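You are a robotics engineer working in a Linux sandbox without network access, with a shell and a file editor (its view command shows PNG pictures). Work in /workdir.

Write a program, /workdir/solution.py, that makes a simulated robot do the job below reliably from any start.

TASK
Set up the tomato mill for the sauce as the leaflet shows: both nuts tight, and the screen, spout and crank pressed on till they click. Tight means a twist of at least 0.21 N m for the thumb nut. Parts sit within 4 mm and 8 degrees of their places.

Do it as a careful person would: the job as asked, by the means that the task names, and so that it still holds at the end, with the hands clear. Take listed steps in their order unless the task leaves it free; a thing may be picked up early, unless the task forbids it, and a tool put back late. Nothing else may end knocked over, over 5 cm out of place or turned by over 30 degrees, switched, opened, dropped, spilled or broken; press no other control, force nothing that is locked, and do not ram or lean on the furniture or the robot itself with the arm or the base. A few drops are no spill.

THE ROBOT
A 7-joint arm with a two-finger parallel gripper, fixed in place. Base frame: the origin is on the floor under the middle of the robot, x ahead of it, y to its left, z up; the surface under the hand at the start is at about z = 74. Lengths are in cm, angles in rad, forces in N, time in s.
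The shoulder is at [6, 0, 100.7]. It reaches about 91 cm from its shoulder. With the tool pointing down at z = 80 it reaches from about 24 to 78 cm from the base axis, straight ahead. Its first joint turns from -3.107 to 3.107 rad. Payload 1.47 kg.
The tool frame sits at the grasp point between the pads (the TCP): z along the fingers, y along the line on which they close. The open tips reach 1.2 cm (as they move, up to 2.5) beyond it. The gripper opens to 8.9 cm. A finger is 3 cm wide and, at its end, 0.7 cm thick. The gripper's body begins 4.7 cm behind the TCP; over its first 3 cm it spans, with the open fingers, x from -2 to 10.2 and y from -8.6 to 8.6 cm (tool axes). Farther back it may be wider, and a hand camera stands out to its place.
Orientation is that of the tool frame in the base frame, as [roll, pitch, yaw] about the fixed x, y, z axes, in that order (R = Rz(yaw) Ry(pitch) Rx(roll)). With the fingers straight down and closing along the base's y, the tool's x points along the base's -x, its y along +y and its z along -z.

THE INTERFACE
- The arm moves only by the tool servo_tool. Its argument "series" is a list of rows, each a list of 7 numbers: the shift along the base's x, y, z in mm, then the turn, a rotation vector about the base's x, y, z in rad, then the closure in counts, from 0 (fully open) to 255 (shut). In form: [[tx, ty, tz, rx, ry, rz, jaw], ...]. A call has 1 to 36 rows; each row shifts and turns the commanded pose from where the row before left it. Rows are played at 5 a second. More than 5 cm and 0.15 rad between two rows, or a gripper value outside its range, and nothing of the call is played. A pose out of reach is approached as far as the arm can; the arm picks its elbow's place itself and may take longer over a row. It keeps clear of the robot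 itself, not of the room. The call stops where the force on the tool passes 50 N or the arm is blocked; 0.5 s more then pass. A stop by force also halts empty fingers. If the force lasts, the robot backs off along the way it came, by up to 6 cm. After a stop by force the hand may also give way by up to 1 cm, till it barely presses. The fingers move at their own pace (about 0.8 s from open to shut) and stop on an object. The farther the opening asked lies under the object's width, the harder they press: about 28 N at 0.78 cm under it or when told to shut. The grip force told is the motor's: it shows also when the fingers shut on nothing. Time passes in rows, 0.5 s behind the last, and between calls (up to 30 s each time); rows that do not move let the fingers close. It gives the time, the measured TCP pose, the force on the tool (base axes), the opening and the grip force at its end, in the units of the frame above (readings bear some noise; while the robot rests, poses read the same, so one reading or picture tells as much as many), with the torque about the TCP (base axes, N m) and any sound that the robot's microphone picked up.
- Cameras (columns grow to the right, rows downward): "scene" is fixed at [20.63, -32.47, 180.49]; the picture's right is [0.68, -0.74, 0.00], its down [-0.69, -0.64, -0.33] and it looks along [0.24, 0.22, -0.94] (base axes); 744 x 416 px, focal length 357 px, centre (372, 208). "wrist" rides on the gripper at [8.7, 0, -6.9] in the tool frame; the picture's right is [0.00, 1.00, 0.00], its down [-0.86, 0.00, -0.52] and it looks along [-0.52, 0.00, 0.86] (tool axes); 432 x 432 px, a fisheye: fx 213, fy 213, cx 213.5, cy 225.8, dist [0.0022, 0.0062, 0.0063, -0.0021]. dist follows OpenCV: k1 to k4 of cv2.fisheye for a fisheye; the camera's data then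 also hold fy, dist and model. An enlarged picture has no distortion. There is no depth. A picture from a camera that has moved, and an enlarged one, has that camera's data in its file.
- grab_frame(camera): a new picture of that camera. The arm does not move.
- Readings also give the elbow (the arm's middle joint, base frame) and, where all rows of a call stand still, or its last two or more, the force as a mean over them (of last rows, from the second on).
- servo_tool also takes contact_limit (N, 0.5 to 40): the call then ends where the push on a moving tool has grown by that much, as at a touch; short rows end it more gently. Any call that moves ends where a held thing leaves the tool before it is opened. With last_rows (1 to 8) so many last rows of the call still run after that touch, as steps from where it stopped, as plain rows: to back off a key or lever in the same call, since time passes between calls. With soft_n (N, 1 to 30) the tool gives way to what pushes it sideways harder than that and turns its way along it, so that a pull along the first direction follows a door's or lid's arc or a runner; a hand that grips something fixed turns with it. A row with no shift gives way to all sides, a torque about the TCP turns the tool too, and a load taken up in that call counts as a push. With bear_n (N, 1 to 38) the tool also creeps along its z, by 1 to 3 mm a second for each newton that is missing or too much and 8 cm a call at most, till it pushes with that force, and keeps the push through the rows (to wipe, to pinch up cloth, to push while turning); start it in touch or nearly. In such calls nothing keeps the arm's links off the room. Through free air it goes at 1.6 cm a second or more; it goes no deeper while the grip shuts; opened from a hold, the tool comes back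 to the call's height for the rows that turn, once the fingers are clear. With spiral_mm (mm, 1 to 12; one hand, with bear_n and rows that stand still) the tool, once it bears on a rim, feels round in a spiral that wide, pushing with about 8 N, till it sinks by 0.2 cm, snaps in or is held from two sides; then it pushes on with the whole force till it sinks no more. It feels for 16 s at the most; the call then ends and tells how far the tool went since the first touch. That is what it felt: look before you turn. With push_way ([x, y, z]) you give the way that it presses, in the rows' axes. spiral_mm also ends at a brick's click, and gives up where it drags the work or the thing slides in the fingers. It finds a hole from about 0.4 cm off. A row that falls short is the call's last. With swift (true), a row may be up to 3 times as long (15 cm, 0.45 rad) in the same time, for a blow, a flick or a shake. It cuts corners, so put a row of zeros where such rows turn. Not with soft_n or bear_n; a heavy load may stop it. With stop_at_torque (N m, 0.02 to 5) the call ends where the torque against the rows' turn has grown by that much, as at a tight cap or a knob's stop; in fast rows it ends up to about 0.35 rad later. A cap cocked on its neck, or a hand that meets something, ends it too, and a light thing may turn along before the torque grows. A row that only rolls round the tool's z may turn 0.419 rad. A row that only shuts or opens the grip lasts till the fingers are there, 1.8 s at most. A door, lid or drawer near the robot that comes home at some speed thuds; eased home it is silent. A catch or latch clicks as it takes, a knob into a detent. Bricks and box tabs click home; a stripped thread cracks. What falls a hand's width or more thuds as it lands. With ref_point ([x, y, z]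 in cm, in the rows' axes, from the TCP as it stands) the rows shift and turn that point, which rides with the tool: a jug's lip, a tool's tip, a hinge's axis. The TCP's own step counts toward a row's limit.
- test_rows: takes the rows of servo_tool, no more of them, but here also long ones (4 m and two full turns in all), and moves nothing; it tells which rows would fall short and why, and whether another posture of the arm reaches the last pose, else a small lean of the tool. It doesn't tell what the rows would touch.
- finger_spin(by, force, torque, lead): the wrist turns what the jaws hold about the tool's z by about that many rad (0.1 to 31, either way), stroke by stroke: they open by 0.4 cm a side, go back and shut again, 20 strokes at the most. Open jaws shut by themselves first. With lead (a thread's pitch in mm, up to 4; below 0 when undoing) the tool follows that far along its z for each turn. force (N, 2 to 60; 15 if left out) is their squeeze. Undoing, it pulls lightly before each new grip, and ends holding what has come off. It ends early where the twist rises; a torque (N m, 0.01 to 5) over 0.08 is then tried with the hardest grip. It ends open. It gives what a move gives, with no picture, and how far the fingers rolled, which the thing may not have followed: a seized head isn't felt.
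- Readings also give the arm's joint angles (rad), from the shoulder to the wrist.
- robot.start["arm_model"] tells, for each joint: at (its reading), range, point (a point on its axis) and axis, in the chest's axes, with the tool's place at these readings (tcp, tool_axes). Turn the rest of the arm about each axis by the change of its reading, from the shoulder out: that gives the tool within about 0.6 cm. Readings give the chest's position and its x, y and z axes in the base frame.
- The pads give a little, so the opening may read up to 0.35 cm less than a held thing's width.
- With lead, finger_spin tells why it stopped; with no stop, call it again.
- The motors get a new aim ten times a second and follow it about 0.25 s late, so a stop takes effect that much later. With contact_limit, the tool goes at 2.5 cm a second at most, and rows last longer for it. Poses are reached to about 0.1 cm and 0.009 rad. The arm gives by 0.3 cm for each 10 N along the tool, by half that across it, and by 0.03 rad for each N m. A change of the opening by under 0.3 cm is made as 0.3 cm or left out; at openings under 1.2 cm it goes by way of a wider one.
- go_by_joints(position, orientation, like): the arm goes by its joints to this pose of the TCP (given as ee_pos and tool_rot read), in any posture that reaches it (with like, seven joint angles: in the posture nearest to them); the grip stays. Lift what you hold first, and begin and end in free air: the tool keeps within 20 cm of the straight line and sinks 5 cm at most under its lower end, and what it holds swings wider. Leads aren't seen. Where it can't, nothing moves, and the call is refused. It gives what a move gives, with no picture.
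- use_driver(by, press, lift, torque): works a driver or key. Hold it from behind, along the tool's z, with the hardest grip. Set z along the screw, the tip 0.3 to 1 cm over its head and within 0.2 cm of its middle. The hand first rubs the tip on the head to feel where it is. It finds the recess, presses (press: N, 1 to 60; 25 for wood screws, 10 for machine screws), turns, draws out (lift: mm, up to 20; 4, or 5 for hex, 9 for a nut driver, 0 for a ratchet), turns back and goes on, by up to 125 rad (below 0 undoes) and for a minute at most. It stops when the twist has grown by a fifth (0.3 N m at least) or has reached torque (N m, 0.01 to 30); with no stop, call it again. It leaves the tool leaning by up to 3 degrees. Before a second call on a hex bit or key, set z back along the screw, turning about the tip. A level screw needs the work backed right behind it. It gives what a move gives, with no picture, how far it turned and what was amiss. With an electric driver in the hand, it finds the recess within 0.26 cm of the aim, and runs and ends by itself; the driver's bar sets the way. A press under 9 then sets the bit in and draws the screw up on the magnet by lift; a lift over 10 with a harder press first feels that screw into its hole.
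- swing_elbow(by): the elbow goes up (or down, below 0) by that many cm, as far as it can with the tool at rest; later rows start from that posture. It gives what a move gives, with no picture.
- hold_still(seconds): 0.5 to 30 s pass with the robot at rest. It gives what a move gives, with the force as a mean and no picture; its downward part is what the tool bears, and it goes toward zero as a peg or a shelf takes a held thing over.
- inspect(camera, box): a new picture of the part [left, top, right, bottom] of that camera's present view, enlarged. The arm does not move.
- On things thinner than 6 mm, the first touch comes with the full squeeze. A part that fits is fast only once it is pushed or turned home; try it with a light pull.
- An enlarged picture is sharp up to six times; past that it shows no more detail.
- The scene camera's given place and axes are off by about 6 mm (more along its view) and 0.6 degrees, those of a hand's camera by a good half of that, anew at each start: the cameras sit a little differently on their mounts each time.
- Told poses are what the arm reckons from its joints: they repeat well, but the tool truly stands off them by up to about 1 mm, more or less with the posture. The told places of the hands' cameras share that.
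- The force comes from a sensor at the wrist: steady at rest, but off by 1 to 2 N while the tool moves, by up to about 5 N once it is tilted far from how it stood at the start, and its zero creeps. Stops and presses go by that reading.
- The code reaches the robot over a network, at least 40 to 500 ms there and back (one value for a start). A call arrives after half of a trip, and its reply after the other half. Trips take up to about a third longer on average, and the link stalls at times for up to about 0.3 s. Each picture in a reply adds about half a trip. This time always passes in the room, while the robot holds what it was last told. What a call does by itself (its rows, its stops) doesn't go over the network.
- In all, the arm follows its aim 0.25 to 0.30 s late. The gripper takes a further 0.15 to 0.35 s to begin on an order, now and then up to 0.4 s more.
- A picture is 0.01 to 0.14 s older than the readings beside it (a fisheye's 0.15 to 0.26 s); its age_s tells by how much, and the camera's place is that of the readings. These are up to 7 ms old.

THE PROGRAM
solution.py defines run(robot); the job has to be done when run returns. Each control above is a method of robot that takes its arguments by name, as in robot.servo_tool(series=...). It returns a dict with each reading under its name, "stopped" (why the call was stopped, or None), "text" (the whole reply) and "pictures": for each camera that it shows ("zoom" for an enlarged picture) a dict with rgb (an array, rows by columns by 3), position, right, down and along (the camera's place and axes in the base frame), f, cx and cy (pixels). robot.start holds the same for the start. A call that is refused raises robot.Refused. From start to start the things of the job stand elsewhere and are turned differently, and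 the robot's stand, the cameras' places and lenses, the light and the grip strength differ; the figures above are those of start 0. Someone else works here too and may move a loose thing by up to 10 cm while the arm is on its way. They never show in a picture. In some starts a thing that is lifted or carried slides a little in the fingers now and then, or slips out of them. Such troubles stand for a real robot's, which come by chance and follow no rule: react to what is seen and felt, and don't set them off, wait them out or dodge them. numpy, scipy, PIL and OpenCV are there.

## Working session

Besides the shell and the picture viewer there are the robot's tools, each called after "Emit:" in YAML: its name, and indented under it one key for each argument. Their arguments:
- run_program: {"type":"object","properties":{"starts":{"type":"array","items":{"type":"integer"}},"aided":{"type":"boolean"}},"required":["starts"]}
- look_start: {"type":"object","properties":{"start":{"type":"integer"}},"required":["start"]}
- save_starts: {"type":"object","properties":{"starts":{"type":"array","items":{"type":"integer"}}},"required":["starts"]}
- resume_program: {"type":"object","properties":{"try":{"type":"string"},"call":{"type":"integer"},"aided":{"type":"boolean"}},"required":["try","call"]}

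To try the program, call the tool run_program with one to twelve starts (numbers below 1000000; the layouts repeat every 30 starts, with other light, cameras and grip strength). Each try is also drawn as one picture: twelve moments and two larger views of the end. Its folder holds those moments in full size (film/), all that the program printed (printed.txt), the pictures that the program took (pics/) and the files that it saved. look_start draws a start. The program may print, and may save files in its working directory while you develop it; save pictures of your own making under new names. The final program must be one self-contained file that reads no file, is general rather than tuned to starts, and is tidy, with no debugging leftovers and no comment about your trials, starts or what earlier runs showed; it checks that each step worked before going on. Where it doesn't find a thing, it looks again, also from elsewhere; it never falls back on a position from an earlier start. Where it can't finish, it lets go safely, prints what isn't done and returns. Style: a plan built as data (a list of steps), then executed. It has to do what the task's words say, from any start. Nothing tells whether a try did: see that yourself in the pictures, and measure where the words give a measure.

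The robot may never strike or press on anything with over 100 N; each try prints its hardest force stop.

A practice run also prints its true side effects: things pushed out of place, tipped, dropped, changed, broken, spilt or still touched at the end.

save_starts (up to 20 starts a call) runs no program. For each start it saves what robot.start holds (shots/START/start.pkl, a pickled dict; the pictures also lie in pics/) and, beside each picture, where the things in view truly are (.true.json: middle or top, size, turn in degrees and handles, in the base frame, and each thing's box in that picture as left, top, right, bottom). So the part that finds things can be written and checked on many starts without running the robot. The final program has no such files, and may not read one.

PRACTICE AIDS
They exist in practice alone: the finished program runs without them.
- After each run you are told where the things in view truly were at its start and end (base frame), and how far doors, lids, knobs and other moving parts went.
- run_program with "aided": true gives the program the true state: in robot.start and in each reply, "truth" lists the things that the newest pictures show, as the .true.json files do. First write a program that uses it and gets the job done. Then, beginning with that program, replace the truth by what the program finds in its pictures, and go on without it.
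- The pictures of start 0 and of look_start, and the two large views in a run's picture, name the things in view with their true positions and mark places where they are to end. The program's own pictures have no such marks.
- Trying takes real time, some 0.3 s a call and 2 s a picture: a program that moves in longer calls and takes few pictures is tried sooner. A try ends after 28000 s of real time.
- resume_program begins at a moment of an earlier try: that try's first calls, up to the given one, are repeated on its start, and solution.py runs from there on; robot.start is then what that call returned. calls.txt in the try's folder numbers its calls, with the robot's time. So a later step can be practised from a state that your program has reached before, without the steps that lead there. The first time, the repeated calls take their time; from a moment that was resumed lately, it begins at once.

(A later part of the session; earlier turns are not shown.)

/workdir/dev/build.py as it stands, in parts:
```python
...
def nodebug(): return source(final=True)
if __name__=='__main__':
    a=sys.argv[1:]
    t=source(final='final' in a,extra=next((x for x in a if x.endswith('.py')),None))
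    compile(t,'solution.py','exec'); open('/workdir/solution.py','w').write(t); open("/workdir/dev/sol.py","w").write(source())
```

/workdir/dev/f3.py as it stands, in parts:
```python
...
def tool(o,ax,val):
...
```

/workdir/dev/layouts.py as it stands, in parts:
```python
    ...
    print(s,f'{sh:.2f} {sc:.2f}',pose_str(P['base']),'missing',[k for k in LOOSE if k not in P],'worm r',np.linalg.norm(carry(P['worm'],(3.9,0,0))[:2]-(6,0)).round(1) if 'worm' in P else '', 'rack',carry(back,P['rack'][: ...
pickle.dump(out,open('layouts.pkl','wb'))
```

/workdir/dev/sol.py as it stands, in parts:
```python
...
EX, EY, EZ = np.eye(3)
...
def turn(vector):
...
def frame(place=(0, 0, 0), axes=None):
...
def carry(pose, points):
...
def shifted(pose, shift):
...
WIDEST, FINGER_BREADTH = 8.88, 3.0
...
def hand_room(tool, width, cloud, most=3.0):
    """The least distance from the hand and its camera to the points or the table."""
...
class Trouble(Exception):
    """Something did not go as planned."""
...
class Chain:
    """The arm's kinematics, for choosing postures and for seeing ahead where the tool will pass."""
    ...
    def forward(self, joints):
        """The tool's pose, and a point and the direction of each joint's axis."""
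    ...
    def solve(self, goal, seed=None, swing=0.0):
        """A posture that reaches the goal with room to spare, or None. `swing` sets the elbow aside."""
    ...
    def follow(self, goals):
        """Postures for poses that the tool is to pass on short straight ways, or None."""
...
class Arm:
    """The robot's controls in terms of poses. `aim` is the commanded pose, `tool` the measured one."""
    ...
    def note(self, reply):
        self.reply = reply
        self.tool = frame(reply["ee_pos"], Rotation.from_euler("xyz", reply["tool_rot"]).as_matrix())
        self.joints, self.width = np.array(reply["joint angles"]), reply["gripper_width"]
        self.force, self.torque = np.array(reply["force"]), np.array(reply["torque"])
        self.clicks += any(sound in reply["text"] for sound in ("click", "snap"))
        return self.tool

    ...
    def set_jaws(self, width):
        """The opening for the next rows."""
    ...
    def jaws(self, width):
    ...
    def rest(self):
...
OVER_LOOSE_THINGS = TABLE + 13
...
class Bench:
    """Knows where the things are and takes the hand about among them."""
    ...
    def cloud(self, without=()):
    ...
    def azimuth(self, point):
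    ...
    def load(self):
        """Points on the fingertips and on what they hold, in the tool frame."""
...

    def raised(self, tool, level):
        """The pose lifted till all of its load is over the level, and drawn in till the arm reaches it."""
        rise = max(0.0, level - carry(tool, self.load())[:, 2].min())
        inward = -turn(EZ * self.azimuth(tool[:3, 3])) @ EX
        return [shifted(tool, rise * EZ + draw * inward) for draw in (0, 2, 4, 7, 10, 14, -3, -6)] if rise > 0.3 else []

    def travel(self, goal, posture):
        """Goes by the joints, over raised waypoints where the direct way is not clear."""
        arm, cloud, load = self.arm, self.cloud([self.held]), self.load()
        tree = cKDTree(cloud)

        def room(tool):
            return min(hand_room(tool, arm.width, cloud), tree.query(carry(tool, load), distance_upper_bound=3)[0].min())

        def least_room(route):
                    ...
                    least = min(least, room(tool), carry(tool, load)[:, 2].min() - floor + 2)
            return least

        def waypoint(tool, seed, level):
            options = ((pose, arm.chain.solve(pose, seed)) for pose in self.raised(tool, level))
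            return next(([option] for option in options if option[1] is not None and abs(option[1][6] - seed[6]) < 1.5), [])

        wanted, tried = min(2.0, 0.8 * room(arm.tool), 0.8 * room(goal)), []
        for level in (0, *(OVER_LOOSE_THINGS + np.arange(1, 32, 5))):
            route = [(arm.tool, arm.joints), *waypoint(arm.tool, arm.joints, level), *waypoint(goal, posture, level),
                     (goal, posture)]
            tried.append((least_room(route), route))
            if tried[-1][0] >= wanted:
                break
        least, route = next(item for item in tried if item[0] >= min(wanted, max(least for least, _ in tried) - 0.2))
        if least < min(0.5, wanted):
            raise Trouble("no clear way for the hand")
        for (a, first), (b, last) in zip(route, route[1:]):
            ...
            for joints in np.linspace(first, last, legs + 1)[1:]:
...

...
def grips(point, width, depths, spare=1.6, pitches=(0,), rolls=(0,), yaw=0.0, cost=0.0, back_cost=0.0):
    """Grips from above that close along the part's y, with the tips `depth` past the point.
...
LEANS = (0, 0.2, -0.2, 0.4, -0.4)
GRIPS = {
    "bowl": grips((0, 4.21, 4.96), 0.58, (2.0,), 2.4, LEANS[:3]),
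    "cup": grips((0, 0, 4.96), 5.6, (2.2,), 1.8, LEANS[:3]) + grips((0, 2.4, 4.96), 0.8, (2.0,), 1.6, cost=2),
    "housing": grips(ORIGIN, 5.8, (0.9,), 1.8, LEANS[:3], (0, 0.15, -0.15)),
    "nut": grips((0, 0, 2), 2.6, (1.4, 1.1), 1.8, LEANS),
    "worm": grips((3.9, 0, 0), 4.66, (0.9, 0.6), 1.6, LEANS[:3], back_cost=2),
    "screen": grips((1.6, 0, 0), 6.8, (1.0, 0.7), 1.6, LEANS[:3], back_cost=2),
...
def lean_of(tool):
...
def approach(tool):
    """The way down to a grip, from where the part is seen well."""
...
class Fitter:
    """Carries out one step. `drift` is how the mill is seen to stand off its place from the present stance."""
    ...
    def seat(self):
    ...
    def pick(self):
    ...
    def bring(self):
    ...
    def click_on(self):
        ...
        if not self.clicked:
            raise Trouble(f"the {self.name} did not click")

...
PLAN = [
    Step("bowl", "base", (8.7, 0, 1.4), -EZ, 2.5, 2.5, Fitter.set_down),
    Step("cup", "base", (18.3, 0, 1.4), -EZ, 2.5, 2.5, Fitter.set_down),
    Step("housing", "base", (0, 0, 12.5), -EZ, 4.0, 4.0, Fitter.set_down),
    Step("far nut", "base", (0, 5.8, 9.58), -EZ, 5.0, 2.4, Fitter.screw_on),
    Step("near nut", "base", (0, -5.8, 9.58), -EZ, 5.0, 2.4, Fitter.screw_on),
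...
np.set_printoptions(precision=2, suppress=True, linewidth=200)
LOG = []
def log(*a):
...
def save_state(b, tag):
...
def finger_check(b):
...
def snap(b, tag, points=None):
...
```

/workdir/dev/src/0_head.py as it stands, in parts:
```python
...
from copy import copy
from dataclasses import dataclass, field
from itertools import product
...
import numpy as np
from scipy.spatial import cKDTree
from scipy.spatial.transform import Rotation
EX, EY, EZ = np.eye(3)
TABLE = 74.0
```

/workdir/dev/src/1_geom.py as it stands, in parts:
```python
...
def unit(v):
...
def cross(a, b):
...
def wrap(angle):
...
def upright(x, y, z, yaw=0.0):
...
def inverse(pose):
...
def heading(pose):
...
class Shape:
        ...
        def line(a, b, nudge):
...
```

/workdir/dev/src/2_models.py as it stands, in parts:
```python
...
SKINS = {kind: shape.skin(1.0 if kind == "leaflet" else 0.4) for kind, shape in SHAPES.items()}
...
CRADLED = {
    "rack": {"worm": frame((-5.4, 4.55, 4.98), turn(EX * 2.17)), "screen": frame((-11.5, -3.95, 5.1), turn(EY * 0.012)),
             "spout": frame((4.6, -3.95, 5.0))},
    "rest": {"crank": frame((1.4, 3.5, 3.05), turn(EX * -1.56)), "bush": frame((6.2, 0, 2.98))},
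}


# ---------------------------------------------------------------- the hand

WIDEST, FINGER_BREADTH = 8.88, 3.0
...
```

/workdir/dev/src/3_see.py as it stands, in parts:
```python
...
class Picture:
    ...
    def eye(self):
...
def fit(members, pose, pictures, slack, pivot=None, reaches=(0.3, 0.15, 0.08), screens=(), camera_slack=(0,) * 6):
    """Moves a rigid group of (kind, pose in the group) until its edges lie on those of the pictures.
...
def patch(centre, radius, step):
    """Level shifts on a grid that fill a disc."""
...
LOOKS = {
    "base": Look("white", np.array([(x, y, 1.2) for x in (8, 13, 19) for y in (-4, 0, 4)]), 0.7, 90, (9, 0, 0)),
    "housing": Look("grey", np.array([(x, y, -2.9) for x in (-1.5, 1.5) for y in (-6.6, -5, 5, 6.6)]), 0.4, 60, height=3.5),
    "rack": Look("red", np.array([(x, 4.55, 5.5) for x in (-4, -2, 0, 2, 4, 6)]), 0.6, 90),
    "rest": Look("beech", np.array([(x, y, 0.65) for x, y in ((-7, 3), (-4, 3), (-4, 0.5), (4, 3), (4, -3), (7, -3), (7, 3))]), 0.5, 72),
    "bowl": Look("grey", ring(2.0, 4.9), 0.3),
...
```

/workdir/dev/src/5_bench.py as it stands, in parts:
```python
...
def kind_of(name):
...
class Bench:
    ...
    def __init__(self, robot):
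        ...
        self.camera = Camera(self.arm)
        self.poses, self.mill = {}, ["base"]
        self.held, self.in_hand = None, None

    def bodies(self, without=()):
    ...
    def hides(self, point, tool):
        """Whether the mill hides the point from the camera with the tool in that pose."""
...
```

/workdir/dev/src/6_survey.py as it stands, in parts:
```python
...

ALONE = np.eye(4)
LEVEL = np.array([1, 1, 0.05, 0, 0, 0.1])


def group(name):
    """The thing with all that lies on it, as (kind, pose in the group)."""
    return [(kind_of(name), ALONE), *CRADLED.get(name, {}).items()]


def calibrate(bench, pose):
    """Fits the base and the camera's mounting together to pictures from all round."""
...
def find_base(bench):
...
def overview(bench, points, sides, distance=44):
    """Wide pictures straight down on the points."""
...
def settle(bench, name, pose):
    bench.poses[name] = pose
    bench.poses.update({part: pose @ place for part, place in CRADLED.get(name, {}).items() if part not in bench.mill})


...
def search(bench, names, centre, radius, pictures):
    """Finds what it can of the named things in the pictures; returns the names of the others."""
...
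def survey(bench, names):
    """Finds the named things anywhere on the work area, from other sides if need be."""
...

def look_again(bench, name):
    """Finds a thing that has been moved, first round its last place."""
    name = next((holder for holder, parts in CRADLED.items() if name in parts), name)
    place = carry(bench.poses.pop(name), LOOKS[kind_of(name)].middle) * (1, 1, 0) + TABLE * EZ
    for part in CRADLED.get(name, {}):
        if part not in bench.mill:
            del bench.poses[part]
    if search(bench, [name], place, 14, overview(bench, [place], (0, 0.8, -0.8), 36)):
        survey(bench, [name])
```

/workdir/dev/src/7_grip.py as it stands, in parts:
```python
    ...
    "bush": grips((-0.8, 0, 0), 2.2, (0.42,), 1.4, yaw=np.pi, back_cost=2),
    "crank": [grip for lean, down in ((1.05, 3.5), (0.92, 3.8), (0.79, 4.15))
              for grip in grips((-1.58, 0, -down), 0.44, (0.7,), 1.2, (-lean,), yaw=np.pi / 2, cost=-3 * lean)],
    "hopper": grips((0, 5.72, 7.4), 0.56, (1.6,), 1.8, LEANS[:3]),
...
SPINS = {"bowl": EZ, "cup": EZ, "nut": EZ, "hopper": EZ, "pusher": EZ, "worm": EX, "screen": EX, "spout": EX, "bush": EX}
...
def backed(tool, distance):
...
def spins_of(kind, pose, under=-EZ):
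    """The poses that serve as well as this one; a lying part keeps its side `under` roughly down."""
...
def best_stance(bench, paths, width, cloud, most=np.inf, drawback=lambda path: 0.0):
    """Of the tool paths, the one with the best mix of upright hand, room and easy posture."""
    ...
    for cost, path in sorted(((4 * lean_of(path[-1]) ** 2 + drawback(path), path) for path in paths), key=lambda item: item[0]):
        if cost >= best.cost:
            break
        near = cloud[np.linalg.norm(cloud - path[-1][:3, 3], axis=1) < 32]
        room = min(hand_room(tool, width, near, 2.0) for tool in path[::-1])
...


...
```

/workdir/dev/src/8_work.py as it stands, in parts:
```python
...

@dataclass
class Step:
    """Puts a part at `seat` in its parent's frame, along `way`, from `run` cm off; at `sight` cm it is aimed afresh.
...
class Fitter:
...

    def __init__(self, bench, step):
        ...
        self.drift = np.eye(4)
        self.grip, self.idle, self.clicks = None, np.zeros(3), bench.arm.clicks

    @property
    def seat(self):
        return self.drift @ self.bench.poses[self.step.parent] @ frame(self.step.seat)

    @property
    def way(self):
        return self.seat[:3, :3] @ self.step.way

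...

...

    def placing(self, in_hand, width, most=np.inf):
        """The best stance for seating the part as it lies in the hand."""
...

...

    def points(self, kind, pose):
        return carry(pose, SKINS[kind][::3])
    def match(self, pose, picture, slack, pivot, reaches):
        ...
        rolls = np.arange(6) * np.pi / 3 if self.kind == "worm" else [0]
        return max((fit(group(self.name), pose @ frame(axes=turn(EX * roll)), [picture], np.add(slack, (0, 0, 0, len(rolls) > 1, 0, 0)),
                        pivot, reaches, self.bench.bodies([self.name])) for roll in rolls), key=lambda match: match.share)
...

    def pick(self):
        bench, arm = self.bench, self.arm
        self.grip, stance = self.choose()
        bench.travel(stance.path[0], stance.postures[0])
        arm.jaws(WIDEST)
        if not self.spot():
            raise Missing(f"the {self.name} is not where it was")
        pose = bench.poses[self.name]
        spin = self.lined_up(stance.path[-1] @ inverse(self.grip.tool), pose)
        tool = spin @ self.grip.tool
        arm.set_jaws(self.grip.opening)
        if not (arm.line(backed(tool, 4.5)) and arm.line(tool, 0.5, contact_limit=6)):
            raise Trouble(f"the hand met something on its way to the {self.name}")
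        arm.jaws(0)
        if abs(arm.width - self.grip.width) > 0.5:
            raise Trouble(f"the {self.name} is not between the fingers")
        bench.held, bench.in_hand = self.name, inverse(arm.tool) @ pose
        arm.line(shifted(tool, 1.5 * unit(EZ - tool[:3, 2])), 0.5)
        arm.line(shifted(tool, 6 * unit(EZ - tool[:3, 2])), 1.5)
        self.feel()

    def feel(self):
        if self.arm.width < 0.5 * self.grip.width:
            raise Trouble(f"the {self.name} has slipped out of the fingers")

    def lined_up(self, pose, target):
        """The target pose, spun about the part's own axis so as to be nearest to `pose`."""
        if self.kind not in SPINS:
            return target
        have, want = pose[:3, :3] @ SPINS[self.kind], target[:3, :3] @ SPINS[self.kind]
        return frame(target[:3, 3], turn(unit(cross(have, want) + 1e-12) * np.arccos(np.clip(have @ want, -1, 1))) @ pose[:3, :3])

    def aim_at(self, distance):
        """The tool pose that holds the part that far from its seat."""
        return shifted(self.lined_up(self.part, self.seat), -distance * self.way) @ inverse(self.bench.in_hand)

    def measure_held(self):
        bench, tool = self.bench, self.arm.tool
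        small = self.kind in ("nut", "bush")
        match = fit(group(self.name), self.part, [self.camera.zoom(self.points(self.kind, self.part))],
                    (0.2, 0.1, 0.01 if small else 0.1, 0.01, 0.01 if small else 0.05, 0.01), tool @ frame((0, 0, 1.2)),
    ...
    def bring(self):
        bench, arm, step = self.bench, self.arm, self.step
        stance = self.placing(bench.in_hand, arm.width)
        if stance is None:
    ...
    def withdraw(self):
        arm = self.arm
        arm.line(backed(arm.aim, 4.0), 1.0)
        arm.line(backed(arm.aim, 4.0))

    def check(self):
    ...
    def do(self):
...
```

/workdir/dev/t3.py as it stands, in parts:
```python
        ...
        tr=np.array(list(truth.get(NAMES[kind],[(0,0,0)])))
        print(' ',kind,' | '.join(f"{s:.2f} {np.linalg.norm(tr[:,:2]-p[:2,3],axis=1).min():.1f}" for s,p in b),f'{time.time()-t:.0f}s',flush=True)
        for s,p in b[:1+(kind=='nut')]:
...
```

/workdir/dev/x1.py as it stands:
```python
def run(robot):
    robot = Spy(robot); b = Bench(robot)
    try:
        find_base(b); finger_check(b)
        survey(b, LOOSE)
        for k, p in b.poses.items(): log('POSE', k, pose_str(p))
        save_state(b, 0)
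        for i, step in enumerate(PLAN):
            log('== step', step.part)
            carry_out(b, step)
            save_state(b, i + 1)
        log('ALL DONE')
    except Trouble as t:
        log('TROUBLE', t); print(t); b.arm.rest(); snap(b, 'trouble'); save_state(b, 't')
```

```bash
cd /workdir/dev; python3 - <<'EOF'
p='src/7_grip.py'; t=open(p).read()
t=t.replace('''    "worm": grips((3.9, 0, 0), 4.66, (0.9, 0.6), 1.6, LEANS[:3], back_cost=2),''','''    "worm": [grip for x, pitches in ((3.9, LEANS[:3]), (4.4, (-0.2, -0.3, -0.4)), (5.0, (-0.3, -0.4)))
             for grip in grips((x, 0, 0), 4.66, (0.9, 0.6), 1.4, pitches, back_cost=2)],''')
open(p,'w').write(t)
p='src/5_bench.py'; t=open(p).read()
a=t.index('    def raised(self'); b=t.index('    def travel(')
t=t[:a]+'''    def raised(self, tool, level, slant):
        """The pose lifted till all of its load is over the level, and drawn in till the arm reaches it.
        With a slant of 1 it is lifted along the tool's own axis."""
        rise = max(0.0, level - carry(tool, self.load())[:, 2].min())
        lift = rise * (EZ + slant * tool[:3, 2] * (1, 1, 0) / min(tool[2, 2], -0.7))
        inward = -turn(EZ * self.azimuth(tool[:3, 3])) @ EX
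        return [shifted(tool, lift + draw * inward) for draw in (0, 2, 4, 7, 10, 14, -3, -6)] if rise > 0.3 else []

'''+t[b:]
t=t.replace('''        def waypoint(tool, seed, level):
            options = ((pose, arm.chain.solve(pose, seed)) for pose in self.raised(tool, level))''','''        def waypoint(tool, seed, *lift):
            options = ((pose, arm.chain.solve(pose, seed)) for pose in self.raised(tool, *lift))''')
t=t.replace('''        for level in (0, *(OVER_LOOSE_THINGS + np.arange(1, 32, 5))):
            route = [(arm.tool, arm.joints), *waypoint(arm.tool, arm.joints, level), *waypoint(goal, posture, level),
                     (goal, posture)]''','''        for lift in ((0, 0), *product(OVER_LOOSE_THINGS + np.arange(1, 32, 5), (0, 1))):
            route = [(arm.tool, arm.joints), *waypoint(arm.tool, arm.joints, *lift), *waypoint(goal, posture, *lift), (goal, posture)]''')
t=t.replace('''        if least < min(0.5, wanted):
''','''        DBGROUTE.append((least, wanted, len(route)))  #DBG
        if least < min(0.5, wanted):
''')
open(p,'w').write(t)
p='src/9_dbg.py'; t=open(p).read()
t=t.replace("LOG = []","LOG = []; DBGROUTE = []")
open(p,'w').write(t)
EOF
cat > dry.py <<'EOF'
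exec(open('/workdir/dev/sol.py').read())
log=lambda *a:None
truth_log=log
class Fake:
    class Refused(Exception): pass
    def __init__(s,k):
        s.start=pickle.load(open(f'/workdir/shots/{k}/start.pkl','rb')); s.ch=Chain(s.start); s.q=np.array(s.start['joint angles']); s.T=s.ch.forward(s.q)[0]; s.w=8.88; s.obj=0; s.notes=[]; s.n=0
        s.T=frame(s.start['ee_pos'],Rotation.from_euler('xyz',s.start['tool_rot']).as_matrix())
    def rep(s): return {'ee_pos':s.T[:3,3].copy(),'tool_rot':Rotation.from_matrix(s.T[:3,:3]).as_euler('xyz'),'joint angles':s.q,'gripper_width':s.w,'force':[0,0,0],'torque':[0,0,0],'text':'','stopped':None}
    def servo_tool(s,series,**k):
        for r in series: s.T=frame(s.T[:3,3]+np.array(r[:3])/10,turn(r[3:6])@s.T[:3,:3]); s.w=max(WIDEST-.035*r[6],s.obj,0)
        q=s.ch.solve(s.T,s.q)
        if q is None: s.notes.append('unreach')
        else:
            if abs(q[6]-s.q[6])>3: s.notes.append('j7wrap')
            s.q=q
        return s.rep()
    def go_by_joints(s,position,orientation,like):
        s.T=frame(position,Rotation.from_euler('xyz',orientation).as_matrix()); s.q=np.array(like); return s.rep()
    def hold_still(s,seconds): return s.rep()
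class Dry(Fitter):
    def spot(s): s.arm.robot.obj=s.grip.width; return True
    def sight(s): pass
    def choose(s):
        g,st=Fitter.choose(s); s.info=f'lean {lean_of(st.path[-1]):.2f} c{st.cost:.1f}'; return g,st
    def placing(s,*a):
        s.st=Fitter.placing(s,*a); return s.st
    def enter(s,w,d): s.slide(max(d,0),5)
    def slide(s,d,f): return Fitter.slide(s,max(d,0),f)
    def press(s,f):
        if s.kind!='worm': s.arm.clicks+=1
    def let_go(s): s.arm.robot.obj=0; Fitter.let_go(s)
    def draw_tight(s,m): return True
    def check(s): s.arm.jaws(WIDEST); s.bench.poses[s.name]=s.seat
Arm.strokes=lambda s,*a: False
def dry(k,poses,steps=range(12)):
    b=Bench(Fake(k)); b.poses=dict(poses); out=[]
    for i,step in enumerate(PLAN):
        if i not in steps: b.poses[step.part]=b.poses[step.parent]@frame(step.seat); b.mill.append(step.part); continue
        f=Dry(b,step); t=time.time(); DBGROUTE.clear(); b.arm.robot.notes=[]
        try:
            f.pick(); f.bring(); place=f.st
            try: getattr(f,step.mate.__name__)()
            except Trouble as e:
                if 'did not click' not in str(e): raise
            f.check(); b.mill.append(step.part); err=''
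        except Trouble as e:
            err=str(e); b.held=None; b.arm.robot.obj=0; b.poses[step.part]=b.poses[step.parent]@frame(step.seat); b.mill.append(step.part); place=None
        least=min([r[0] for r in DBGROUTE]+[3]); dt=time.time()-t
        if err or b.arm.robot.notes or least<.8 or dt>12 or place.cost>2.5 or float(f.info.split('c')[1])>2.5:
            out.append(f"{step.part}: {err} {getattr(f,'info','')} place {place and round(place.cost,1)} way {least:.1f} {set(b.arm.robot.notes) or ''} {dt:.0f}s")
    return out
if __name__=='__main__':
    L=pickle.load(open('layouts.pkl','rb'))
    for k in eval(sys.argv[1]):
        t=time.time(); o=dry(k,L[k]); print(k,f'{time.time()-t:.0f}s',' | '.join(o),flush=True)
EOF
python3 build.py x1.py; export OMP_NUM_THREADS=1; (timeout 560 python3 dry.py "range(0,30,2)" > /tmp/d0.txt 2>&1 &  timeout 560 python3 dry.py "range(1,30,2)" > /tmp/d1.txt 2>&1; wait); cat /tmp/d0.txt /tmp/d1.txt | sort -n
```

```text
0 21s crank:  lean 0.64 c2.9 place 3.8 way 0.6 {'unreach'} 4s | pusher:  lean 0.00 c0.3 place 0.0 way 0.2  2s
1 23s crank:  lean 0.51 c2.3 place 4.9 way 1.8  1s
2 19s crank:  lean 0.64 c3.3 place 3.8 way 1.2  1s
3 35s crank:  lean 0.64 c2.9 place 5.4 way 0.5  1s
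4 31s near nut:  lean 0.20 c1.8 place 1.0 way 1.2  12s | crank: no grip on the crank is in reach  place None way 3.0  0s
5 21s crank:  lean 0.64 c2.9 place 3.8 way 0.6 {'unreach'} 4s
6 38s worm:  lean 0.42 c2.6 place 0.9 way 2.0  10s | crank: no grip on the crank is in reach  place None way 3.0  0s | pusher: no clear way for the hand lean 0.00 c0.9 place None way 0.0  5s
7 24s crank:  lean 0.64 c3.0 place 3.8 way 1.5  1s
8 24s crank:  lean 0.64 c3.0 place 3.8 way 1.4  1s
9 25s spout:  lean 0.36 c2.6 place 0.6 way 1.8  6s | crank:  lean 0.64 c2.9 place 4.0 way 1.6  1s
10 27s crank: no clear way for the hand lean 0.64 c3.0 place None way 0.2 {'unreach'} 4s | hopper: no clear way for the hand lean 0.00 c0.4 place None way 0.3  4s | pusher: no clear way for the hand lean 0.00 c0.3 place None way 0.3  4s
11 23s crank:  lean 0.51 c2.3 place 4.9 way 1.7  1s
12 26s crank:  lean 0.51 c2.3 place 4.9 way 1.7  1s
13 24s crank:  lean 0.64 c2.9 place 3.8 way 1.6  1s
14 33s near nut:  lean 0.40 c1.5 place 1.8 way 1.7  13s | crank: no grip on the crank is in reach  place None way 3.0  0s
15 18s crank:  lean 0.64 c3.0 place 3.8 way 1.6  1s
16 24s crank: no clear way for the hand lean 0.64 c2.9 place None way 0.4 {'unreach'} 4s | hopper: no clear way for the hand lean 0.00 c0.4 place None way 0.2  3s | pusher: no clear way for the hand lean 0.00 c0.3 place None way 0.4  3s
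17 28s crank: no grip on the crank is in reach  place None way 3.0  0s
18 23s crank: no grip on the crank is in reach  place None way 3.0  0s
19 19s crank: no grip on the crank is in reach  place None way 3.0  0s
20 35s crank:  lean 0.64 c3.0 place 3.9 way 1.3  1s
21 21s crank:  lean 0.64 c2.9 place 3.8 way 1.3  1s
22 23s crank:  lean 0.64 c3.3 place 3.8 way 1.2  1s
23 30s crank:  lean 0.64 c2.9 place 3.8 way 1.2  1s
24 25s crank:  lean 0.51 c2.3 place 4.9 way 0.7  3s
25 17s crank: no grip on the crank is in reach  place None way 3.0  0s
26 24s crank: no grip on the crank is in reach  place None way 3.0  0s | pusher:  lean 0.20 c0.5 place 0.2 way 0.3  5s
27 19s crank: no grip on the crank is in reach  place None way 3.0  0s
28 26s crank:  lean 0.64 c3.3 place 3.9 way 1.5  1s | pusher:  lean 0.20 c0.9 place 0.2 way 1.1 {'unreach'} 5s
29 23s crank:  lean 0.64 c3.0 place 3.8 way 0.6 {'unreach'} 4s
```

```bash
cd /workdir/dev; cat > c8.py <<'EOF'
exec(open('/workdir/dev/dry.py').read().split("if __name__")[0])
L=pickle.load(open('layouts.pkl','rb'))
for k in (0,4,6,14,17,18,19,25,26,27):
    b=Bench(Fake(k)); b.poses=dict(L[k])
    for step in PLAN[:9]: b.poses[step.part]=b.poses[step.parent]@frame(step.seat); b.mill.append(step.part)
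    f=Dry(b,PLAN[9]); cloud=b.cloud(); back=inverse(b.poses['base']); c=b.poses['crank']
    print(k,'crank at',carry(back,c[:3,3]),'yaw in mill',round(np.degrees(wrap(heading(c)-heading(b.poses['base'])))),'r',np.linalg.norm(c[:2,3]-(6,0)).round(0),'pusher',carry(back,b.poses['pusher'][:3,3])[:2])
    row=''
    for g in GRIPS['crank']:
        path=approach(c@g.tool); room=min(hand_room(t,g.opening,cloud,2) for t in path); q=b.arm.chain.follow([path[0],path[-1]])
        pp=[shifted(f.seat@g.tool,-f.way*d) for d in (3,0)]; r2=min(hand_room(t,1.24,b.cloud(['crank']),2) for t in pp); q2=b.arm.chain.follow(pp)
        row+=f" [{room:4.1f}{'R' if q else '-'} {r2:4.1f}{'R' if q2 else '-'}]"
    print('   ',row, 'tool z in mill at seat',(back@pp[-1])[:3,2],'pick',(back@path[-1])[:3,2])
EOF
python3 c8.py
```

```text
0 crank at [-32.42  -7.88   3.05] yaw in mill 38 r 46.0 pusher [ 10.72 -10.75]
     [ 0.3R  0.8R] [ 0.3-  0.8-] [ 0.3R  0.8R] [ 0.3-  0.8R] [ 0.3-  0.5R] [ 0.3-  0.5R] tool z in mill at seat [ 0.    0.71 -0.7 ] pick [ 0.43 -0.55 -0.72]
4 crank at [-31.45 -10.95   3.05] yaw in mill 19 r 56.0 pusher [ -4.2  -13.31]
     [ 0.3-  0.1R] [ 0.3-  0.1R] [ 0.3-  0.8R] [ 0.3-  0.8R] [ 0.3-  0.5R] [ 0.3-  0.5R] tool z in mill at seat [ 0.    0.71 -0.7 ] pick [ 0.22 -0.66 -0.72]
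6 crank at [-23.71  -3.93   3.05] yaw in mill 26 r 51.0 pusher [-11.65  -2.79]
     [ 0.3R -0.9R] [ 0.3R -0.9-] [ 0.3- -0.9R] [ 0.3- -0.9R] [ 0.3- -0.9R] [ 0.3- -0.9R] tool z in mill at seat [ 0.    0.71 -0.7 ] pick [ 0.3  -0.63 -0.72]
14 crank at [-27.04  -4.73   3.05] yaw in mill 13 r 57.0 pusher [  5.72 -16.29]
     [ 0.3-  0.8R] [ 0.3-  0.8R] [ 0.3-  0.8R] [ 0.3-  0.8R] [ 0.3-  0.5R] [ 0.3-  0.5R] tool z in mill at seat [ 0.    0.71 -0.7 ] pick [ 0.16 -0.68 -0.72]
17 crank at [-25.41  -8.66   3.05] yaw in mill 31 r 56.0 pusher [  0.61 -14.46]
     [ 0.3-  0.8R] [ 0.3-  0.8R] [ 0.3-  0.8R] [ 0.3-  0.8R] [ 0.3-  0.5R] [ 0.3-  0.5R] tool z in mill at seat [ 0.    0.71 -0.7 ] pick [ 0.36 -0.6  -0.72]
18 crank at [-34.17  -7.87   3.05] yaw in mill 30 r 71.0 pusher [  6.24 -15.51]
     [ 0.3-  0.8R] [ 0.3-  0.8R] [ 0.3-  0.8R] [ 0.3-  0.8R] [ 0.3-  0.5R] [ 0.3-  0.5R] tool z in mill at seat [ 0.    0.71 -0.7 ] pick [ 0.34 -0.6  -0.72]
19 crank at [-30.04 -10.09   3.05] yaw in mill 4 r 57.0 pusher [  7.09 -21.02]
     [ 0.3-  0.8R] [ 0.3-  0.8R] [ 0.3-  0.8R] [ 0.3-  0.8R] [ 0.3-  0.5R] [ 0.3-  0.5R] tool z in mill at seat [ 0.    0.71 -0.7 ] pick [ 0.05 -0.69 -0.72]
25 crank at [-30.33  -7.21   3.05] yaw in mill 24 r 62.0 pusher [ 11.3 -23.9]
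     [ 0.3-  0.8R] [ 0.3-  0.8R] [ 0.3-  0.8R] [ 0.3-  0.8R] [ 0.3-  0.5R] [ 0.3-  0.5R] tool z in mill at seat [ 0.    0.71 -0.7 ] pick [ 0.29 -0.63 -0.72]
26 crank at [-18.9  -10.68   3.05] yaw in mill -18 r 42.0 pusher [-11.43   1.68]
     [ 0.3R -0.3R] [ 0.3R -0.3-] [ 0.3R -0.3R] [ 0.3R -0.3-] [ 0.3R -0.3R] [ 0.3R -0.3R] tool z in mill at seat [ 0.    0.71 -0.7 ] pick [-0.21 -0.66 -0.72]
27 crank at [-31.6   -5.41   3.05] yaw in mill 7 r 56.0 pusher [ -6.12 -20.91]
     [ 0.3-  0.8R] [ 0.3-  0.8R] [ 0.3-  0.8R] [ 0.3-  0.8R] [ 0.3-  0.5R] [ 0.3-  0.5R] tool z in mill at seat [ 0.    0.71 -0.7 ] pick [ 0.08 -0.69 -0.72]
```

```bash
cd /workdir/dev; cat > c9.py <<'EOF'
exec(open('/workdir/dev/dry.py').read().split("if __name__")[0])
L=pickle.load(open('layouts.pkl','rb'))
for k in (0,10,16):
    b=Bench(Fake(k)); b.poses=dict(L[k])
    for step in PLAN[:9]: b.poses[step.part]=b.poses[step.parent]@frame(step.seat); b.mill.append(step.part)
    f=Dry(b,PLAN[9]); f.pick(); f.bring(); print(k,'seat',b.arm.joints,b.arm.robot.notes,b.arm.tool[:3,3]); f.enter(.8,.1); f.let_go(); print('  out',b.arm.joints,b.arm.robot.notes,b.arm.tool[:3,3])
    for el in (1.05,1.2,1.35,1.5):
        g=grips((-1.58,0,-3.5),.44,(.7,),1.2,(-el,),yaw=np.pi/2)[0]
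        print('  ',el,b.arm.chain.follow([f.seat@g.tool]))
EOF
python3 c9.py; ./lg ../runs/030_start5/log.txt | sed -n '/step crank/,/step hopper/p' | grep -v fit | cut -c1-170 | sed -n '8,26p'
```

```text
0 seat [ 0.44  0.31  0.07  2.83  0.26 -0.93 -0.02] [] [48.32 16.93 83.77]
  out [ 0.35  0.13  0.05  2.97  0.14 -0.89 -0.01] ['unreach'] [42.95 12.46 88.61]
   1.05 [array([ 0.33,  0.46,  0.04,  2.84,  0.1 , -1.21, -0.  ])]
   1.2 [array([ 0.32,  0.67,  0.05,  2.78,  0.09, -1.5 , -0.  ])]
   1.35 None
   1.5 None
10 seat [ 0.45  0.31  0.06  2.85  0.24 -0.94 -0.02] [] [47.69 16.67 83.77]
  out [ 0.34  0.12  0.04  3.    0.12 -0.9  -0.01] ['unreach'] [42.34 12.17 88.61]
   1.05 [array([ 0.33,  0.46,  0.03,  2.86,  0.09, -1.23,  0.  ])]
   1.2 [array([ 0.81,  0.73, -0.44,  2.8 ,  0.07, -1.5 ,  0.33])]
   1.35 None
   1.5 None
16 seat [ 0.44  0.31  0.05  2.85  0.23 -0.94 -0.02] [] [47.91 16.52 83.77]
  out [ 0.33  0.12  0.04  2.99  0.1  -0.89 -0.01] ['unreach'] [42.57 12.01 88.61]
   1.05 [array([ 0.29,  0.46,  0.06,  2.85,  0.08, -1.22, -0.01])]
   1.2 [array([ 0.8 ,  0.73, -0.44,  2.8 ,  0.06, -1.5 ,  0.34])]
   1.35 None
   1.5 None
 #388 servo t931 [1.42 -0.04 4.27] [32.23 31.51 84.09] F [1.4 1.6 -1.8] T [-0.25 0.23 0.14] w 0.71 
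 #389 go_by t933 [32.25 31.5 95.61] F [1.2 1.8 -1.9] T [-0.28 0.23 0.17] w 0.71 [0.57 0.2 0.08 1.85 0.37 1.61 0.59] 
 #390 go_by t935 [42.78 29.29 92.19] F [0. 0.8 -1.2] T [-0.15 0.02 0.01] w 0.71 [0.36 -0.09 0.23 2.35 0.4 0.67 0.21] 
 #391 go_by t937 [47.87 16.77 98.32] F [-0.7 0.5 -0.2] T [-0.06 0.07 -0.07] w 0.71 [0.14 -0.39 0.38 2.86 0.35 -0.26 -0.1] 
 #392 go_by t938 [47.87 16.75 83.53] F [-0.7 0.9 0.] T [-0.11 0.1 -0.12] w 0.71 [0.43 0.33 0.09 2.84 0.26 -0.95 -0.04] 
 #393 hold_ t940 [47.86 16.76 83.58] F [-0.3 0.9 0.4] T [-0.13 0.18 -0.12] w 0.71 
TRUTH crank err [-0.13 -0.13 -0.24] tilt 91 c [48.6, 19.2, 83.3]
 #396 servo t942 [0.11 0.04 -0.22] [47.97 16.81 83.37] F [-0.7 0.6 0.5] T [-0.09 0.14 -0.09] w 0.71 
 #397 servo t946 [0.81 -2.79 0.01] CL5 [48.7 13.94 83.37] F [-0.5 0.8 1.] T [-0.09 0.11 -0.06] w 0.71 
 #398 servo t947 [48.7 13.94 83.37] F [-0.7 0.4 0.8] T [-0.06 0.11 -0.07] w 1.72 
 #399 servo t948 [-3.04 -0.86 2.46] [45.65 13.13 85.74] F [-0.6 0.5 0.9] T [-0.08 0.13 -0.08] w 1.72 
 #400 servo t950 [-3.04 -0.86 2.46] [42.55 12.25 88.19] F [-0.8 0.4 0.5] T [-0.05 0.08 -0.06] w 1.72 
 #401 servo t951 [42.63 12.25 88.24] F [-0.8 0.5 0.7] T [-0.06 0.08 -0.09] w 3.72 
 #402 go_by t953 [45.44 13.21 94.48] F [-0.5 0.6 0.4] T [-0.06 0.08 -0.09] w 3.72 [0.27 -0.38 0.14 3.01 0.17 -0.4 -0.06] 
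 #403 go_by t954 [48.48 19.55 92.24] F [-0.4 0.8 0.] T [-0.11 -0.01 -0.04] w 3.72 [0.36 -0.18 0.08 2.54 -0.05 0.35 0.12] 
 #404 go_by t956 [49.56 15.68 95.2] F [0.4 1.8 -1.] T [-0.29 0.06 -0.03] w 3.72 [0.33 0.02 0.13 2.06 -0.29 1.11 0.32] 
 #405 hold_ t957 [49.59 15.79 95.22] F [0.4 2. -0.7] T [-0.31 0.04 -0.03] w 3.72 
 #406 servo t960 [0.39 -1.27 -5.03] CL5 [50.03 14.38 90.14] F [0.3 1.9 -0.4] T [-0.28 0.04 -0.03] w 3.72 
 #407 servo t962 [0.06 -0.2 -0.77] CL5 [50.09 14.18 89.34] F [0. 1.8 -0.3] T [-0.26 0.01 -0.02] w 3.72 
```

```bash
cd /workdir/dev; cp -r src /tmp/src_ctx3; python3 - <<'EOF'
p='src/2_models.py'; t=open(p).read()
t=t.replace('''             "spout": frame((4.6, -3.95, 5.0))},
    "rest": {"crank": frame((1.4, 3.5, 3.05), turn(EX * -1.56)), "bush": frame((6.2, 0, 2.98))},
}
''','''             "spout": frame((4.6, -3.95, 5.0))},
    "rest": {"crank": frame((1.4, 3.5, 3.05), turn(EX * -1.56)), "bush": frame((6.2, 0, 2.98))},
}
# How parts lie on the bare table, where they do not simply stand.
LYING = {"housing": frame((0, 0, 3.5)), "worm": frame((-4, 0, 2.33)), "crank": frame((3, 3.5, 1.2), turn(EX * -1.556)),
         "screen": frame((-4, 0, 3.6), turn(EY * 0.184)), "spout": frame((-2.1, 0, 1.8)), "bush": frame((0, 0, 1.1))}
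''')
open(p,'w').write(t)

p='src/5_bench.py'; t=open(p).read()
t=t.replace('''        self.poses, self.mill = {}, ["base"]
        self.held, self.in_hand = None, None
''','''        self.poses, self.mill, self.taken = {}, ["base"], set()
        self.held, self.in_hand, self.ground = None, None, None

    def group(self, name):
        """The thing with all that still lies on it, as (kind, pose in the group)."""
        return [(kind_of(name), np.eye(4)), *(item for item in CRADLED.get(name, {}).items() if item[0] not in self.taken)]
''')
a=t.index('    def raised(self'); b=t.index('    def travel(')
t=t[:a]+'''    def raised(self, tool, level, manner):
        """The pose lifted till all of its load is over the level, and drawn in till the arm reaches it."""
        if manner == "righted":
            tool = frame(tool[:3, 3], turn(0.6 * cross(tool[:3, 2], -EZ)) @ tool[:3, :3])
        slant = tool[:3, 2] * (1, 1, 0) / min(tool[2, 2], -0.7) * (manner == "backward")
        rise = max(0.0, level - carry(tool, self.load())[:, 2].min())
        inward = -turn(EZ * self.azimuth(tool[:3, 3])) @ EX
        return [shifted(tool, rise * (EZ + slant) + draw * inward) for draw in (0, 2, 4, 7, 10, 14, -3, -6)] if rise > 0.3 else []

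'''+t[b:]
t=t.replace("product(OVER_LOOSE_THINGS + np.arange(1, 32, 5), (0, 1))",'product(OVER_LOOSE_THINGS + np.arange(1, 32, 5), ("straight", "backward", "righted"))').replace("for lift in ((0, 0), *",'for lift in ((0, "straight"), *')
open(p,'w').write(t)

p='src/7_grip.py'; t=open(p).read()
t=t.replace('''    "crank": [grip for lean, down in ((1.05, 3.5), (0.92, 3.8), (0.79, 4.15))
              for grip in grips((-1.58, 0, -down), 0.44, (0.7,), 1.2, (-lean,), yaw=np.pi / 2, cost=-3 * lean)],''',
'''    "crank": [grip for lean, down in ((1.05, 3.5), (0.92, 3.8), (0.79, 4.15), (1.56, 3.8), (1.8, 3.8))
              for grip in grips((-1.58, 0, -down), 0.44, (0.7, 0.1), 1.2, (-lean,), yaw=np.pi / 2, cost=-3 * lean)],''')
t=t.replace('''        if cost >= best.cost:
            break
''','''        if cost >= best.cost or lean_of(path[-1]) > 1.1:
            break
''')
open(p,'w').write(t)

p='src/6_survey.py'; t=open(p).read()
t=t.replace('''ALONE = np.eye(4)
''','').replace('''def group(name):
    """The thing with all that lies on it, as (kind, pose in the group)."""
    return [(kind_of(name), ALONE), *CRADLED.get(name, {}).items()]


''','')
t=t.replace('group(','bench.group(')
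t=t.replace('''    bench.poses[name] = pose
    bench.poses.update({part: pose @ place for part, place in CRADLED.get(name, {}).items() if part not in bench.mill})
''','''    bench.poses.update({name: pose, **{part: pose @ place for part, place in bench.group(name)[1:]}})
''')
a=t.index('def look_again')
t=t[:a]+'''def look_again(bench, name):
    """Finds a thing that has been moved, first round its last place."""
    name = next((holder for holder, parts in CRADLED.items() if name in parts and name not in bench.taken), name)
    place = carry(bench.poses.pop(name), LOOKS[kind_of(name)].middle) * (1, 1, 0) + TABLE * EZ
    for part, _ in bench.group(name)[1:]:
        del bench.poses[part]
    if search(bench, [name], place, 14, overview(bench, [place], (0, 0.8, -0.8), 36)):
        survey(bench, [name])
'''
open(p,'w').write(t)

p='src/8_work.py'; t=open(p).read()
t=t.replace('fit(group(self.name)','fit(self.bench.group(self.name)')
a=t.index('    def placing(self'); b=t.index('    def points(self')
t=t[:a]+'''    def placing(self, in_hand, width, cloud):
        """The best stance for seating the part as it lies in the hand."""
        step, bench = self.step, self.bench
        paths = [[shifted(seat @ inverse(in_hand), -self.way * distance) for distance in (step.run, step.sight, step.short)]
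                 for seat in spins_of(self.kind, self.seat, in_hand[2, :3])]
        mark = self.seat[:3, 3] - self.way
        return best_stance(bench, paths, width + 0.8, cloud,
                           drawback=lambda path: 2.0 * (self.kind == "nut" and bench.hides(mark, path[1])))

    def seating(self, grip):
        """The best stance for seating the part in that grip, with the loose parts left aside."""
        if grip not in self.stances:
            self.stances[grip] = self.placing(inverse(grip.tool), grip.width, self.bench.cloud([self.name, *self.bench.loose]))
        return self.stances[grip]

    def choose(self, pose, to_seat=True):
        """The grip that suits both picking the part up from that pose and seating it, and the stance for picking."""
        best, least = None, np.inf
        cloud = np.vstack([self.bench.cloud([self.name]), carry(pose, SKINS[self.kind])])
        for grip in sorted(GRIPS[self.kind], key=lambda grip: grip.cost):
            paths = [approach(spin @ grip.tool) for spin in spins_of(self.kind, pose)]
            pick = best_stance(self.bench, paths, grip.opening, cloud, least - grip.cost)
            if pick and (not to_seat or self.seating(grip)):
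                cost = grip.cost + pick.cost + (self.seating(grip).cost if to_seat else 0.0)
                if cost < least:
                    best, least = (grip, pick), cost
        return best

    def blocks(self, grip, points):
        """Whether the hand or the part would come near these points on their way to the seat."""
        tree, path = cKDTree(points), self.seating(grip).path
        return any(min(hand_room(tool, grip.opening, points), tree.query(self.points(self.kind, tool @ inverse(grip.tool)))[0].min()) < 1.5
                   for tool in (*path, shifted(path[0], 4 * EZ), backed(path[-1], 4)))

'''+t[b:]
a=t.index('    def pick(self'); b=t.index('    def feel(self')
t=t[:a]+'''    def pick(self):
        """Takes the part in a grip for seating it. What is in the way is set aside; a part that cannot be reached
        in such a grip is first laid down where it can."""
        bench = self.bench
        if not self.choose(bench.poses[self.name]):
            self.move(self.choose)
        grip, _ = self.choose(bench.poses[self.name]) or self.fail("no grip on the {} is in reach")
        for name in bench.loose:
            if name != self.name and self.blocks(grip, self.points(kind_of(name), bench.poses[name])):
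                Fitter(bench, STEPS[name]).move(lambda pose: not self.blocks(grip, self.points(kind_of(name), pose)))
        self.take(*self.choose(bench.poses[self.name]) or self.fail("no grip on the {} is in reach"))

    def fail(self, words, trouble=Trouble):
        raise trouble(words.format(self.name), self.name)

    def take(self, grip, stance):
        bench, arm, self.grip = self.bench, self.arm, grip
        bench.travel(stance.path[0], stance.postures[0])
        arm.jaws(WIDEST)
        tool = stance.path[-1]
        for stand_off in (4.5, 0.0):
            if not self.spot():
                self.fail("the {} is not where it was", Missing)
            tool = self.lined_up(tool @ inverse(grip.tool), bench.poses[self.name]) @ grip.tool
            if not stand_off:
                arm.set_jaws(grip.opening)
                arm.line(backed(tool, 4.4))
            if not arm.line(backed(tool, stand_off), 0.5, contact_limit=5) and np.linalg.norm((arm.tool - tool)[:3, 3]) > 0.3:
                self.fail("the hand met something on its way to the {}", Missing)
        arm.jaws(0)
        if abs(arm.width - grip.width) > 0.5:
            self.fail("the {} is not between the fingers", Missing)
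        bench.held, bench.in_hand = self.name, inverse(arm.tool) @ bench.poses[self.name]
        bench.taken.add(self.name)
        arm.line(shifted(tool, 1.5 * unit(EZ - tool[:3, 2])), 0.5)
        arm.line(shifted(tool, 6 * unit(EZ - tool[:3, 2])), 1.5)
        self.feel()

    def move(self, suits):
        self.take(*self.choose(self.bench.poses[self.name], to_seat=False) or self.fail("no grip on the {} is in reach"))
        self.lay_down(suits)

    def lay_down(self, suits):
        """Lays the held part on a free place of the table that suits."""
        bench, arm = self.bench, self.arm
        cloud = bench.cloud([self.name])
        tree, shoulder = cKDTree(cloud[:, :2]), arm.chain.shoulder
        places = sorted(patch(shoulder, 68, 4.0), key=lambda place: np.linalg.norm((place - self.part[:3, 3])[:2])
                        + 2 * abs(np.linalg.norm((place - shoulder)[:2]) - 48))
        yaws = [0.0] if SPINS.get(self.kind) is EZ else np.arange(12) * np.pi / 6
        for place, yaw in product(places, yaws):
            pose = upright(*place[:2], TABLE, yaw) @ LYING.get(self.kind, np.eye(4))
            outline = self.points(self.kind, pose)[::4, :2]
            if bench.ground.find_simplex(outline).min() < 0 or tree.query(outline, distance_upper_bound=4)[0].min() < 3:
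                continue
            paths = [approach(spin @ inverse(bench.in_hand)) for spin in spins_of(self.kind, pose, bench.in_hand[2, :3])]
            stance = best_stance(bench, paths, arm.width + 1, cloud, 5.0)
            if stance and suits(pose):
                break
        else:
            self.fail("there is no free place for the {}")
        bench.travel(stance.path[0], stance.postures[0])
        arm.rest()
        self.feel()
        self.measure_held()
        tool = self.lined_up(self.part, pose) @ inverse(bench.in_hand)
        arm.line(shifted(tool, 3 * EZ), 0.5, contact_limit=4) and arm.line(shifted(tool, -0.4 * EZ), 0.2, contact_limit=3)
        if self.part[2, 3] - pose[2, 3] > 0.5:
            self.fail("the {} met something over the table")
        bench.poses[self.name], bench.held = self.lined_up(self.part, pose), None
        arm.jaws(arm.width + 1.0)
        self.withdraw()

'''+t[b:]
t=t.replace('''        self.grip, self.idle, self.clicks = None, np.zeros(3), bench.arm.clicks
''','''        self.grip, self.stances, self.idle, self.clicks = None, {}, np.zeros(3), bench.arm.clicks
''')
t=t.replace("stance = self.placing(bench.in_hand, arm.width)","stance = self.placing(bench.in_hand, arm.width, bench.cloud([self.name]))")
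t=t.replace('''        arm.line(backed(arm.aim, 4.0), 1.0)
        arm.line(backed(arm.aim, 4.0))
''','''        arm.line(backed(arm.aim, 4.0), 1.0)
        arm.line(shifted(arm.aim, 4.0 * unit(EZ - arm.aim[:3, 2])))
''')
import re
t=re.sub(r'raise Trouble\(f"([^"]*)\{self\.name\}([^"]*)"\)',r'self.fail("\1{}\2")',t)
t=t.replace('self.fail("the {} has slipped out of the fingers")','self.fail("the {} has slipped out of the fingers", Missing)')
a=t.index('LOOSE = ')
t=t[:a]+'''STEPS = {step.part: step for step in PLAN}
LOOSE = ["hopper", "rack", "bowl", "cup", "rest", "housing", "pusher", "far nut", "near nut"]


def take_stock(bench):
    find_base(bench)
    survey(bench, LOOSE)
    bench.ground = Delaunay(bench.cloud(["leaflet"])[::7, :2])


def carry_out(bench, step):
    for _ in range(4):
        try:
            return Fitter(bench, step).do()
        except Missing as trouble:
            print(f"{trouble.args[0]}; looking for it")
            log('TROUBLE', trouble); bench.arm.rest(); snap(bench, f'trouble{bench.arm.robot.n}'); save_state(bench, f't{bench.arm.robot.n}')  #DBG
            if bench.held and kind_of(bench.held) not in LOOKS: raise  #DBG
            bench.held = None
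            bench.arm.jaws(min(bench.arm.width + 1.5, WIDEST))
            bench.arm.line(backed(bench.arm.aim, max(0, OVER_LOOSE_THINGS + 2 - bench.arm.aim[2, 3])), 1.0)
            bench.arm.jaws(WIDEST)
            look_again(bench, trouble.args[1])
    raise Trouble(f"the {step.part} could not be fitted")
'''
open(p,'w').write(t)
p='src/5_bench.py'; t=open(p).read()
t=t.replace('''    def group(self, name):''','''    @property
    def loose(self):
        """The parts that stand on the bare table."""
        return [name for name, pose in self.poses.items() if name not in (*self.mill, *CRADLED, "leaflet", self.held)
                and (name in self.taken or not any(name in parts for parts in CRADLED.values()))]

    def group(self, name):''')
open(p,'w').write(t)
p='src/7_grip.py'; t=open(p).read()
t=t.replace("@dataclass\nclass Grip:","@dataclass(eq=False)\nclass Grip:")
open(p,'w').write(t)
p='src/0_head.py'; t=open(p).read()
t=t.replace("import cKDTree","import Delaunay, cKDTree").replace("import dataclass, field","import dataclass")
open(p,'w').write(t)
t=open('x1.py').read().replace('''        find_base(b); finger_check(b)
        survey(b, LOOSE)
''','''        take_stock(b)
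''')
open('x1.py','w').write(t)
t=open('dry.py').read()
t=t.replace('''    def choose(s):
        g,st=Fitter.choose(s); s.info=f'lean {lean_of(st.path[-1]):.2f} c{st.cost:.1f}'; return g,st
''','''    def take(s,g,st):
        s.info=f'lean {lean_of(st.path[-1]):.2f} c{st.cost:.1f}'; _F.take(s,g,st)
    def measure_held(s): pass
    def lay_down(s,suits):
        _F.lay_down(s,suits); s.arm.robot.obj=0; s.arm.robot.notes.append(f"parked {s.name} {carry(inverse(s.bench.poses['base']),s.bench.poses[s.name][:3,3])[:2].round()}")
''').replace("class Dry(Fitter):","_F=Fitter\nclass Dry(Fitter):").replace("Fitter.placing","_F.placing").replace("Fitter.slide","_F.slide").replace("Fitter.let_go","_F.let_go")
t=t.replace("Arm.strokes=","Fitter=Dry\nArm.strokes=").replace("b.poses=dict(poses); out=[]","b.poses=dict(poses); out=[]; b.ground=Delaunay(b.cloud(['leaflet'])[::7,:2])")
t=t.replace("place.cost>2.5 or float(f.info.split('c')[1])>2.5","max(place.cost,float(f.info.split('c')[1]))>(5.5 if i==9 else 2.5)")
open('dry.py','w').write(t)
EOF
python3 build.py x1.py; export OMP_NUM_THREADS=1; (timeout 560 python3 dry.py "range(0,30,2)" > /tmp/d0.txt 2>&1 &  timeout 560 python3 dry.py "range(1,30,2)" > /tmp/d1.txt 2>&1; wait); cat /tmp/d0.txt /tmp/d1.txt | sort -n
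```

```text
0 48s crank: no clear way for the hand lean 0.64 c2.9 place None way 0.4 {'unreach'} 6s | hopper: no clear way for the hand lean 0.00 c0.4 place None way 0.5  6s | pusher: no clear way for the hand lean 0.00 c0.3 place None way 0.3  7s
1 46s 
2 39s 
3 86s worm:  lean 0.36 c2.3 place 1.0 way 2.0  23s | spout:  lean 0.44 c2.4 place 1.2 way 1.8  30s | crank:  lean 0.64 c2.9 place 3.8 way 0.7 {'parked pusher [-21.  -8.]'} 6s
4 77s near nut:  lean 0.20 c1.8 place 1.0 way 1.2  33s | crank: ('there is no free place for the crank', 'crank') lean 0.24 c1.3 place None way 3.0  2s
5 40s crank: no clear way for the hand lean 0.64 c2.9 place None way 0.4 {'unreach'} 5s | hopper:  lean 0.00 c0.4 place 0.0 way 0.5  5s
6 82s worm:  lean 0.42 c2.6 place 0.9 way 2.0  25s | spout:  lean 0.44 c2.1 place 1.2 way 1.8  25s | bush:  lean 0.00 c1.0 place 1.8 way 2.4 {'parked pusher [ -6. -12.]'} 2s | crank:  lean 0.51 c2.3 place 4.8 way 0.8 {'parked pusher [ -1. -14.]'} 5s | pusher:  lean 0.00 c0.4 place 0.0 way 0.6  4s
7 47s worm:  lean 0.28 c1.8 place 1.0 way 2.0  14s
8 43s 
9 52s spout:  lean 0.36 c2.6 place 0.6 way 1.8  17s
10 39s crank: no clear way for the hand lean 0.64 c3.0 place None way 0.4 {'unreach'} 4s | hopper: no clear way for the hand lean 0.00 c0.4 place None way 0.3  4s | pusher: no clear way for the hand lean 0.00 c0.3 place None way 0.2  4s
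11 44s 
12 49s worm:  lean 0.28 c1.8 place 1.0 way 2.0  13s
13 49s far nut:  lean 0.00 c1.8 place 0.5 way 2.1  17s | crank:  lean 0.64 c2.9 place 3.8 way 1.6 {'parked pusher [ -0. -14.]'} 3s
14 70s near nut:  lean 0.40 c1.5 place 1.8 way 1.7  30s | worm:  lean 0.28 c1.8 place 1.0 way 2.0  13s | crank: ('there is no free place for the crank', 'crank') lean 0.24 c1.3 place None way 3.0  2s
15 29s 
16 37s crank: no clear way for the hand lean 0.64 c2.9 place None way 0.4 {'unreach'} 4s | hopper: no clear way for the hand lean 0.00 c0.4 place None way 0.3  4s | pusher: no clear way for the hand lean 0.00 c0.3 place None way 0.1  4s
17 59s near nut:  lean 0.00 c0.5 place 0.9 way 1.7  13s | worm:  lean 0.28 c1.8 place 1.0 way 2.0  14s | spout:  lean 0.28 c1.8 place 0.7 way 1.8  12s | crank: ('there is no free place for the crank', 'crank') lean 0.24 c1.3 place None way 3.0  2s
18 48s near nut:  lean 0.20 c0.6 place 0.9 way 1.5  23s | crank: ('there is no free place for the crank', 'crank') lean 0.24 c1.3 place None way 3.0  2s
19 35s crank: ('there is no free place for the crank', 'crank') lean 0.24 c1.3 place None way 3.0  2s
21 37s 
```

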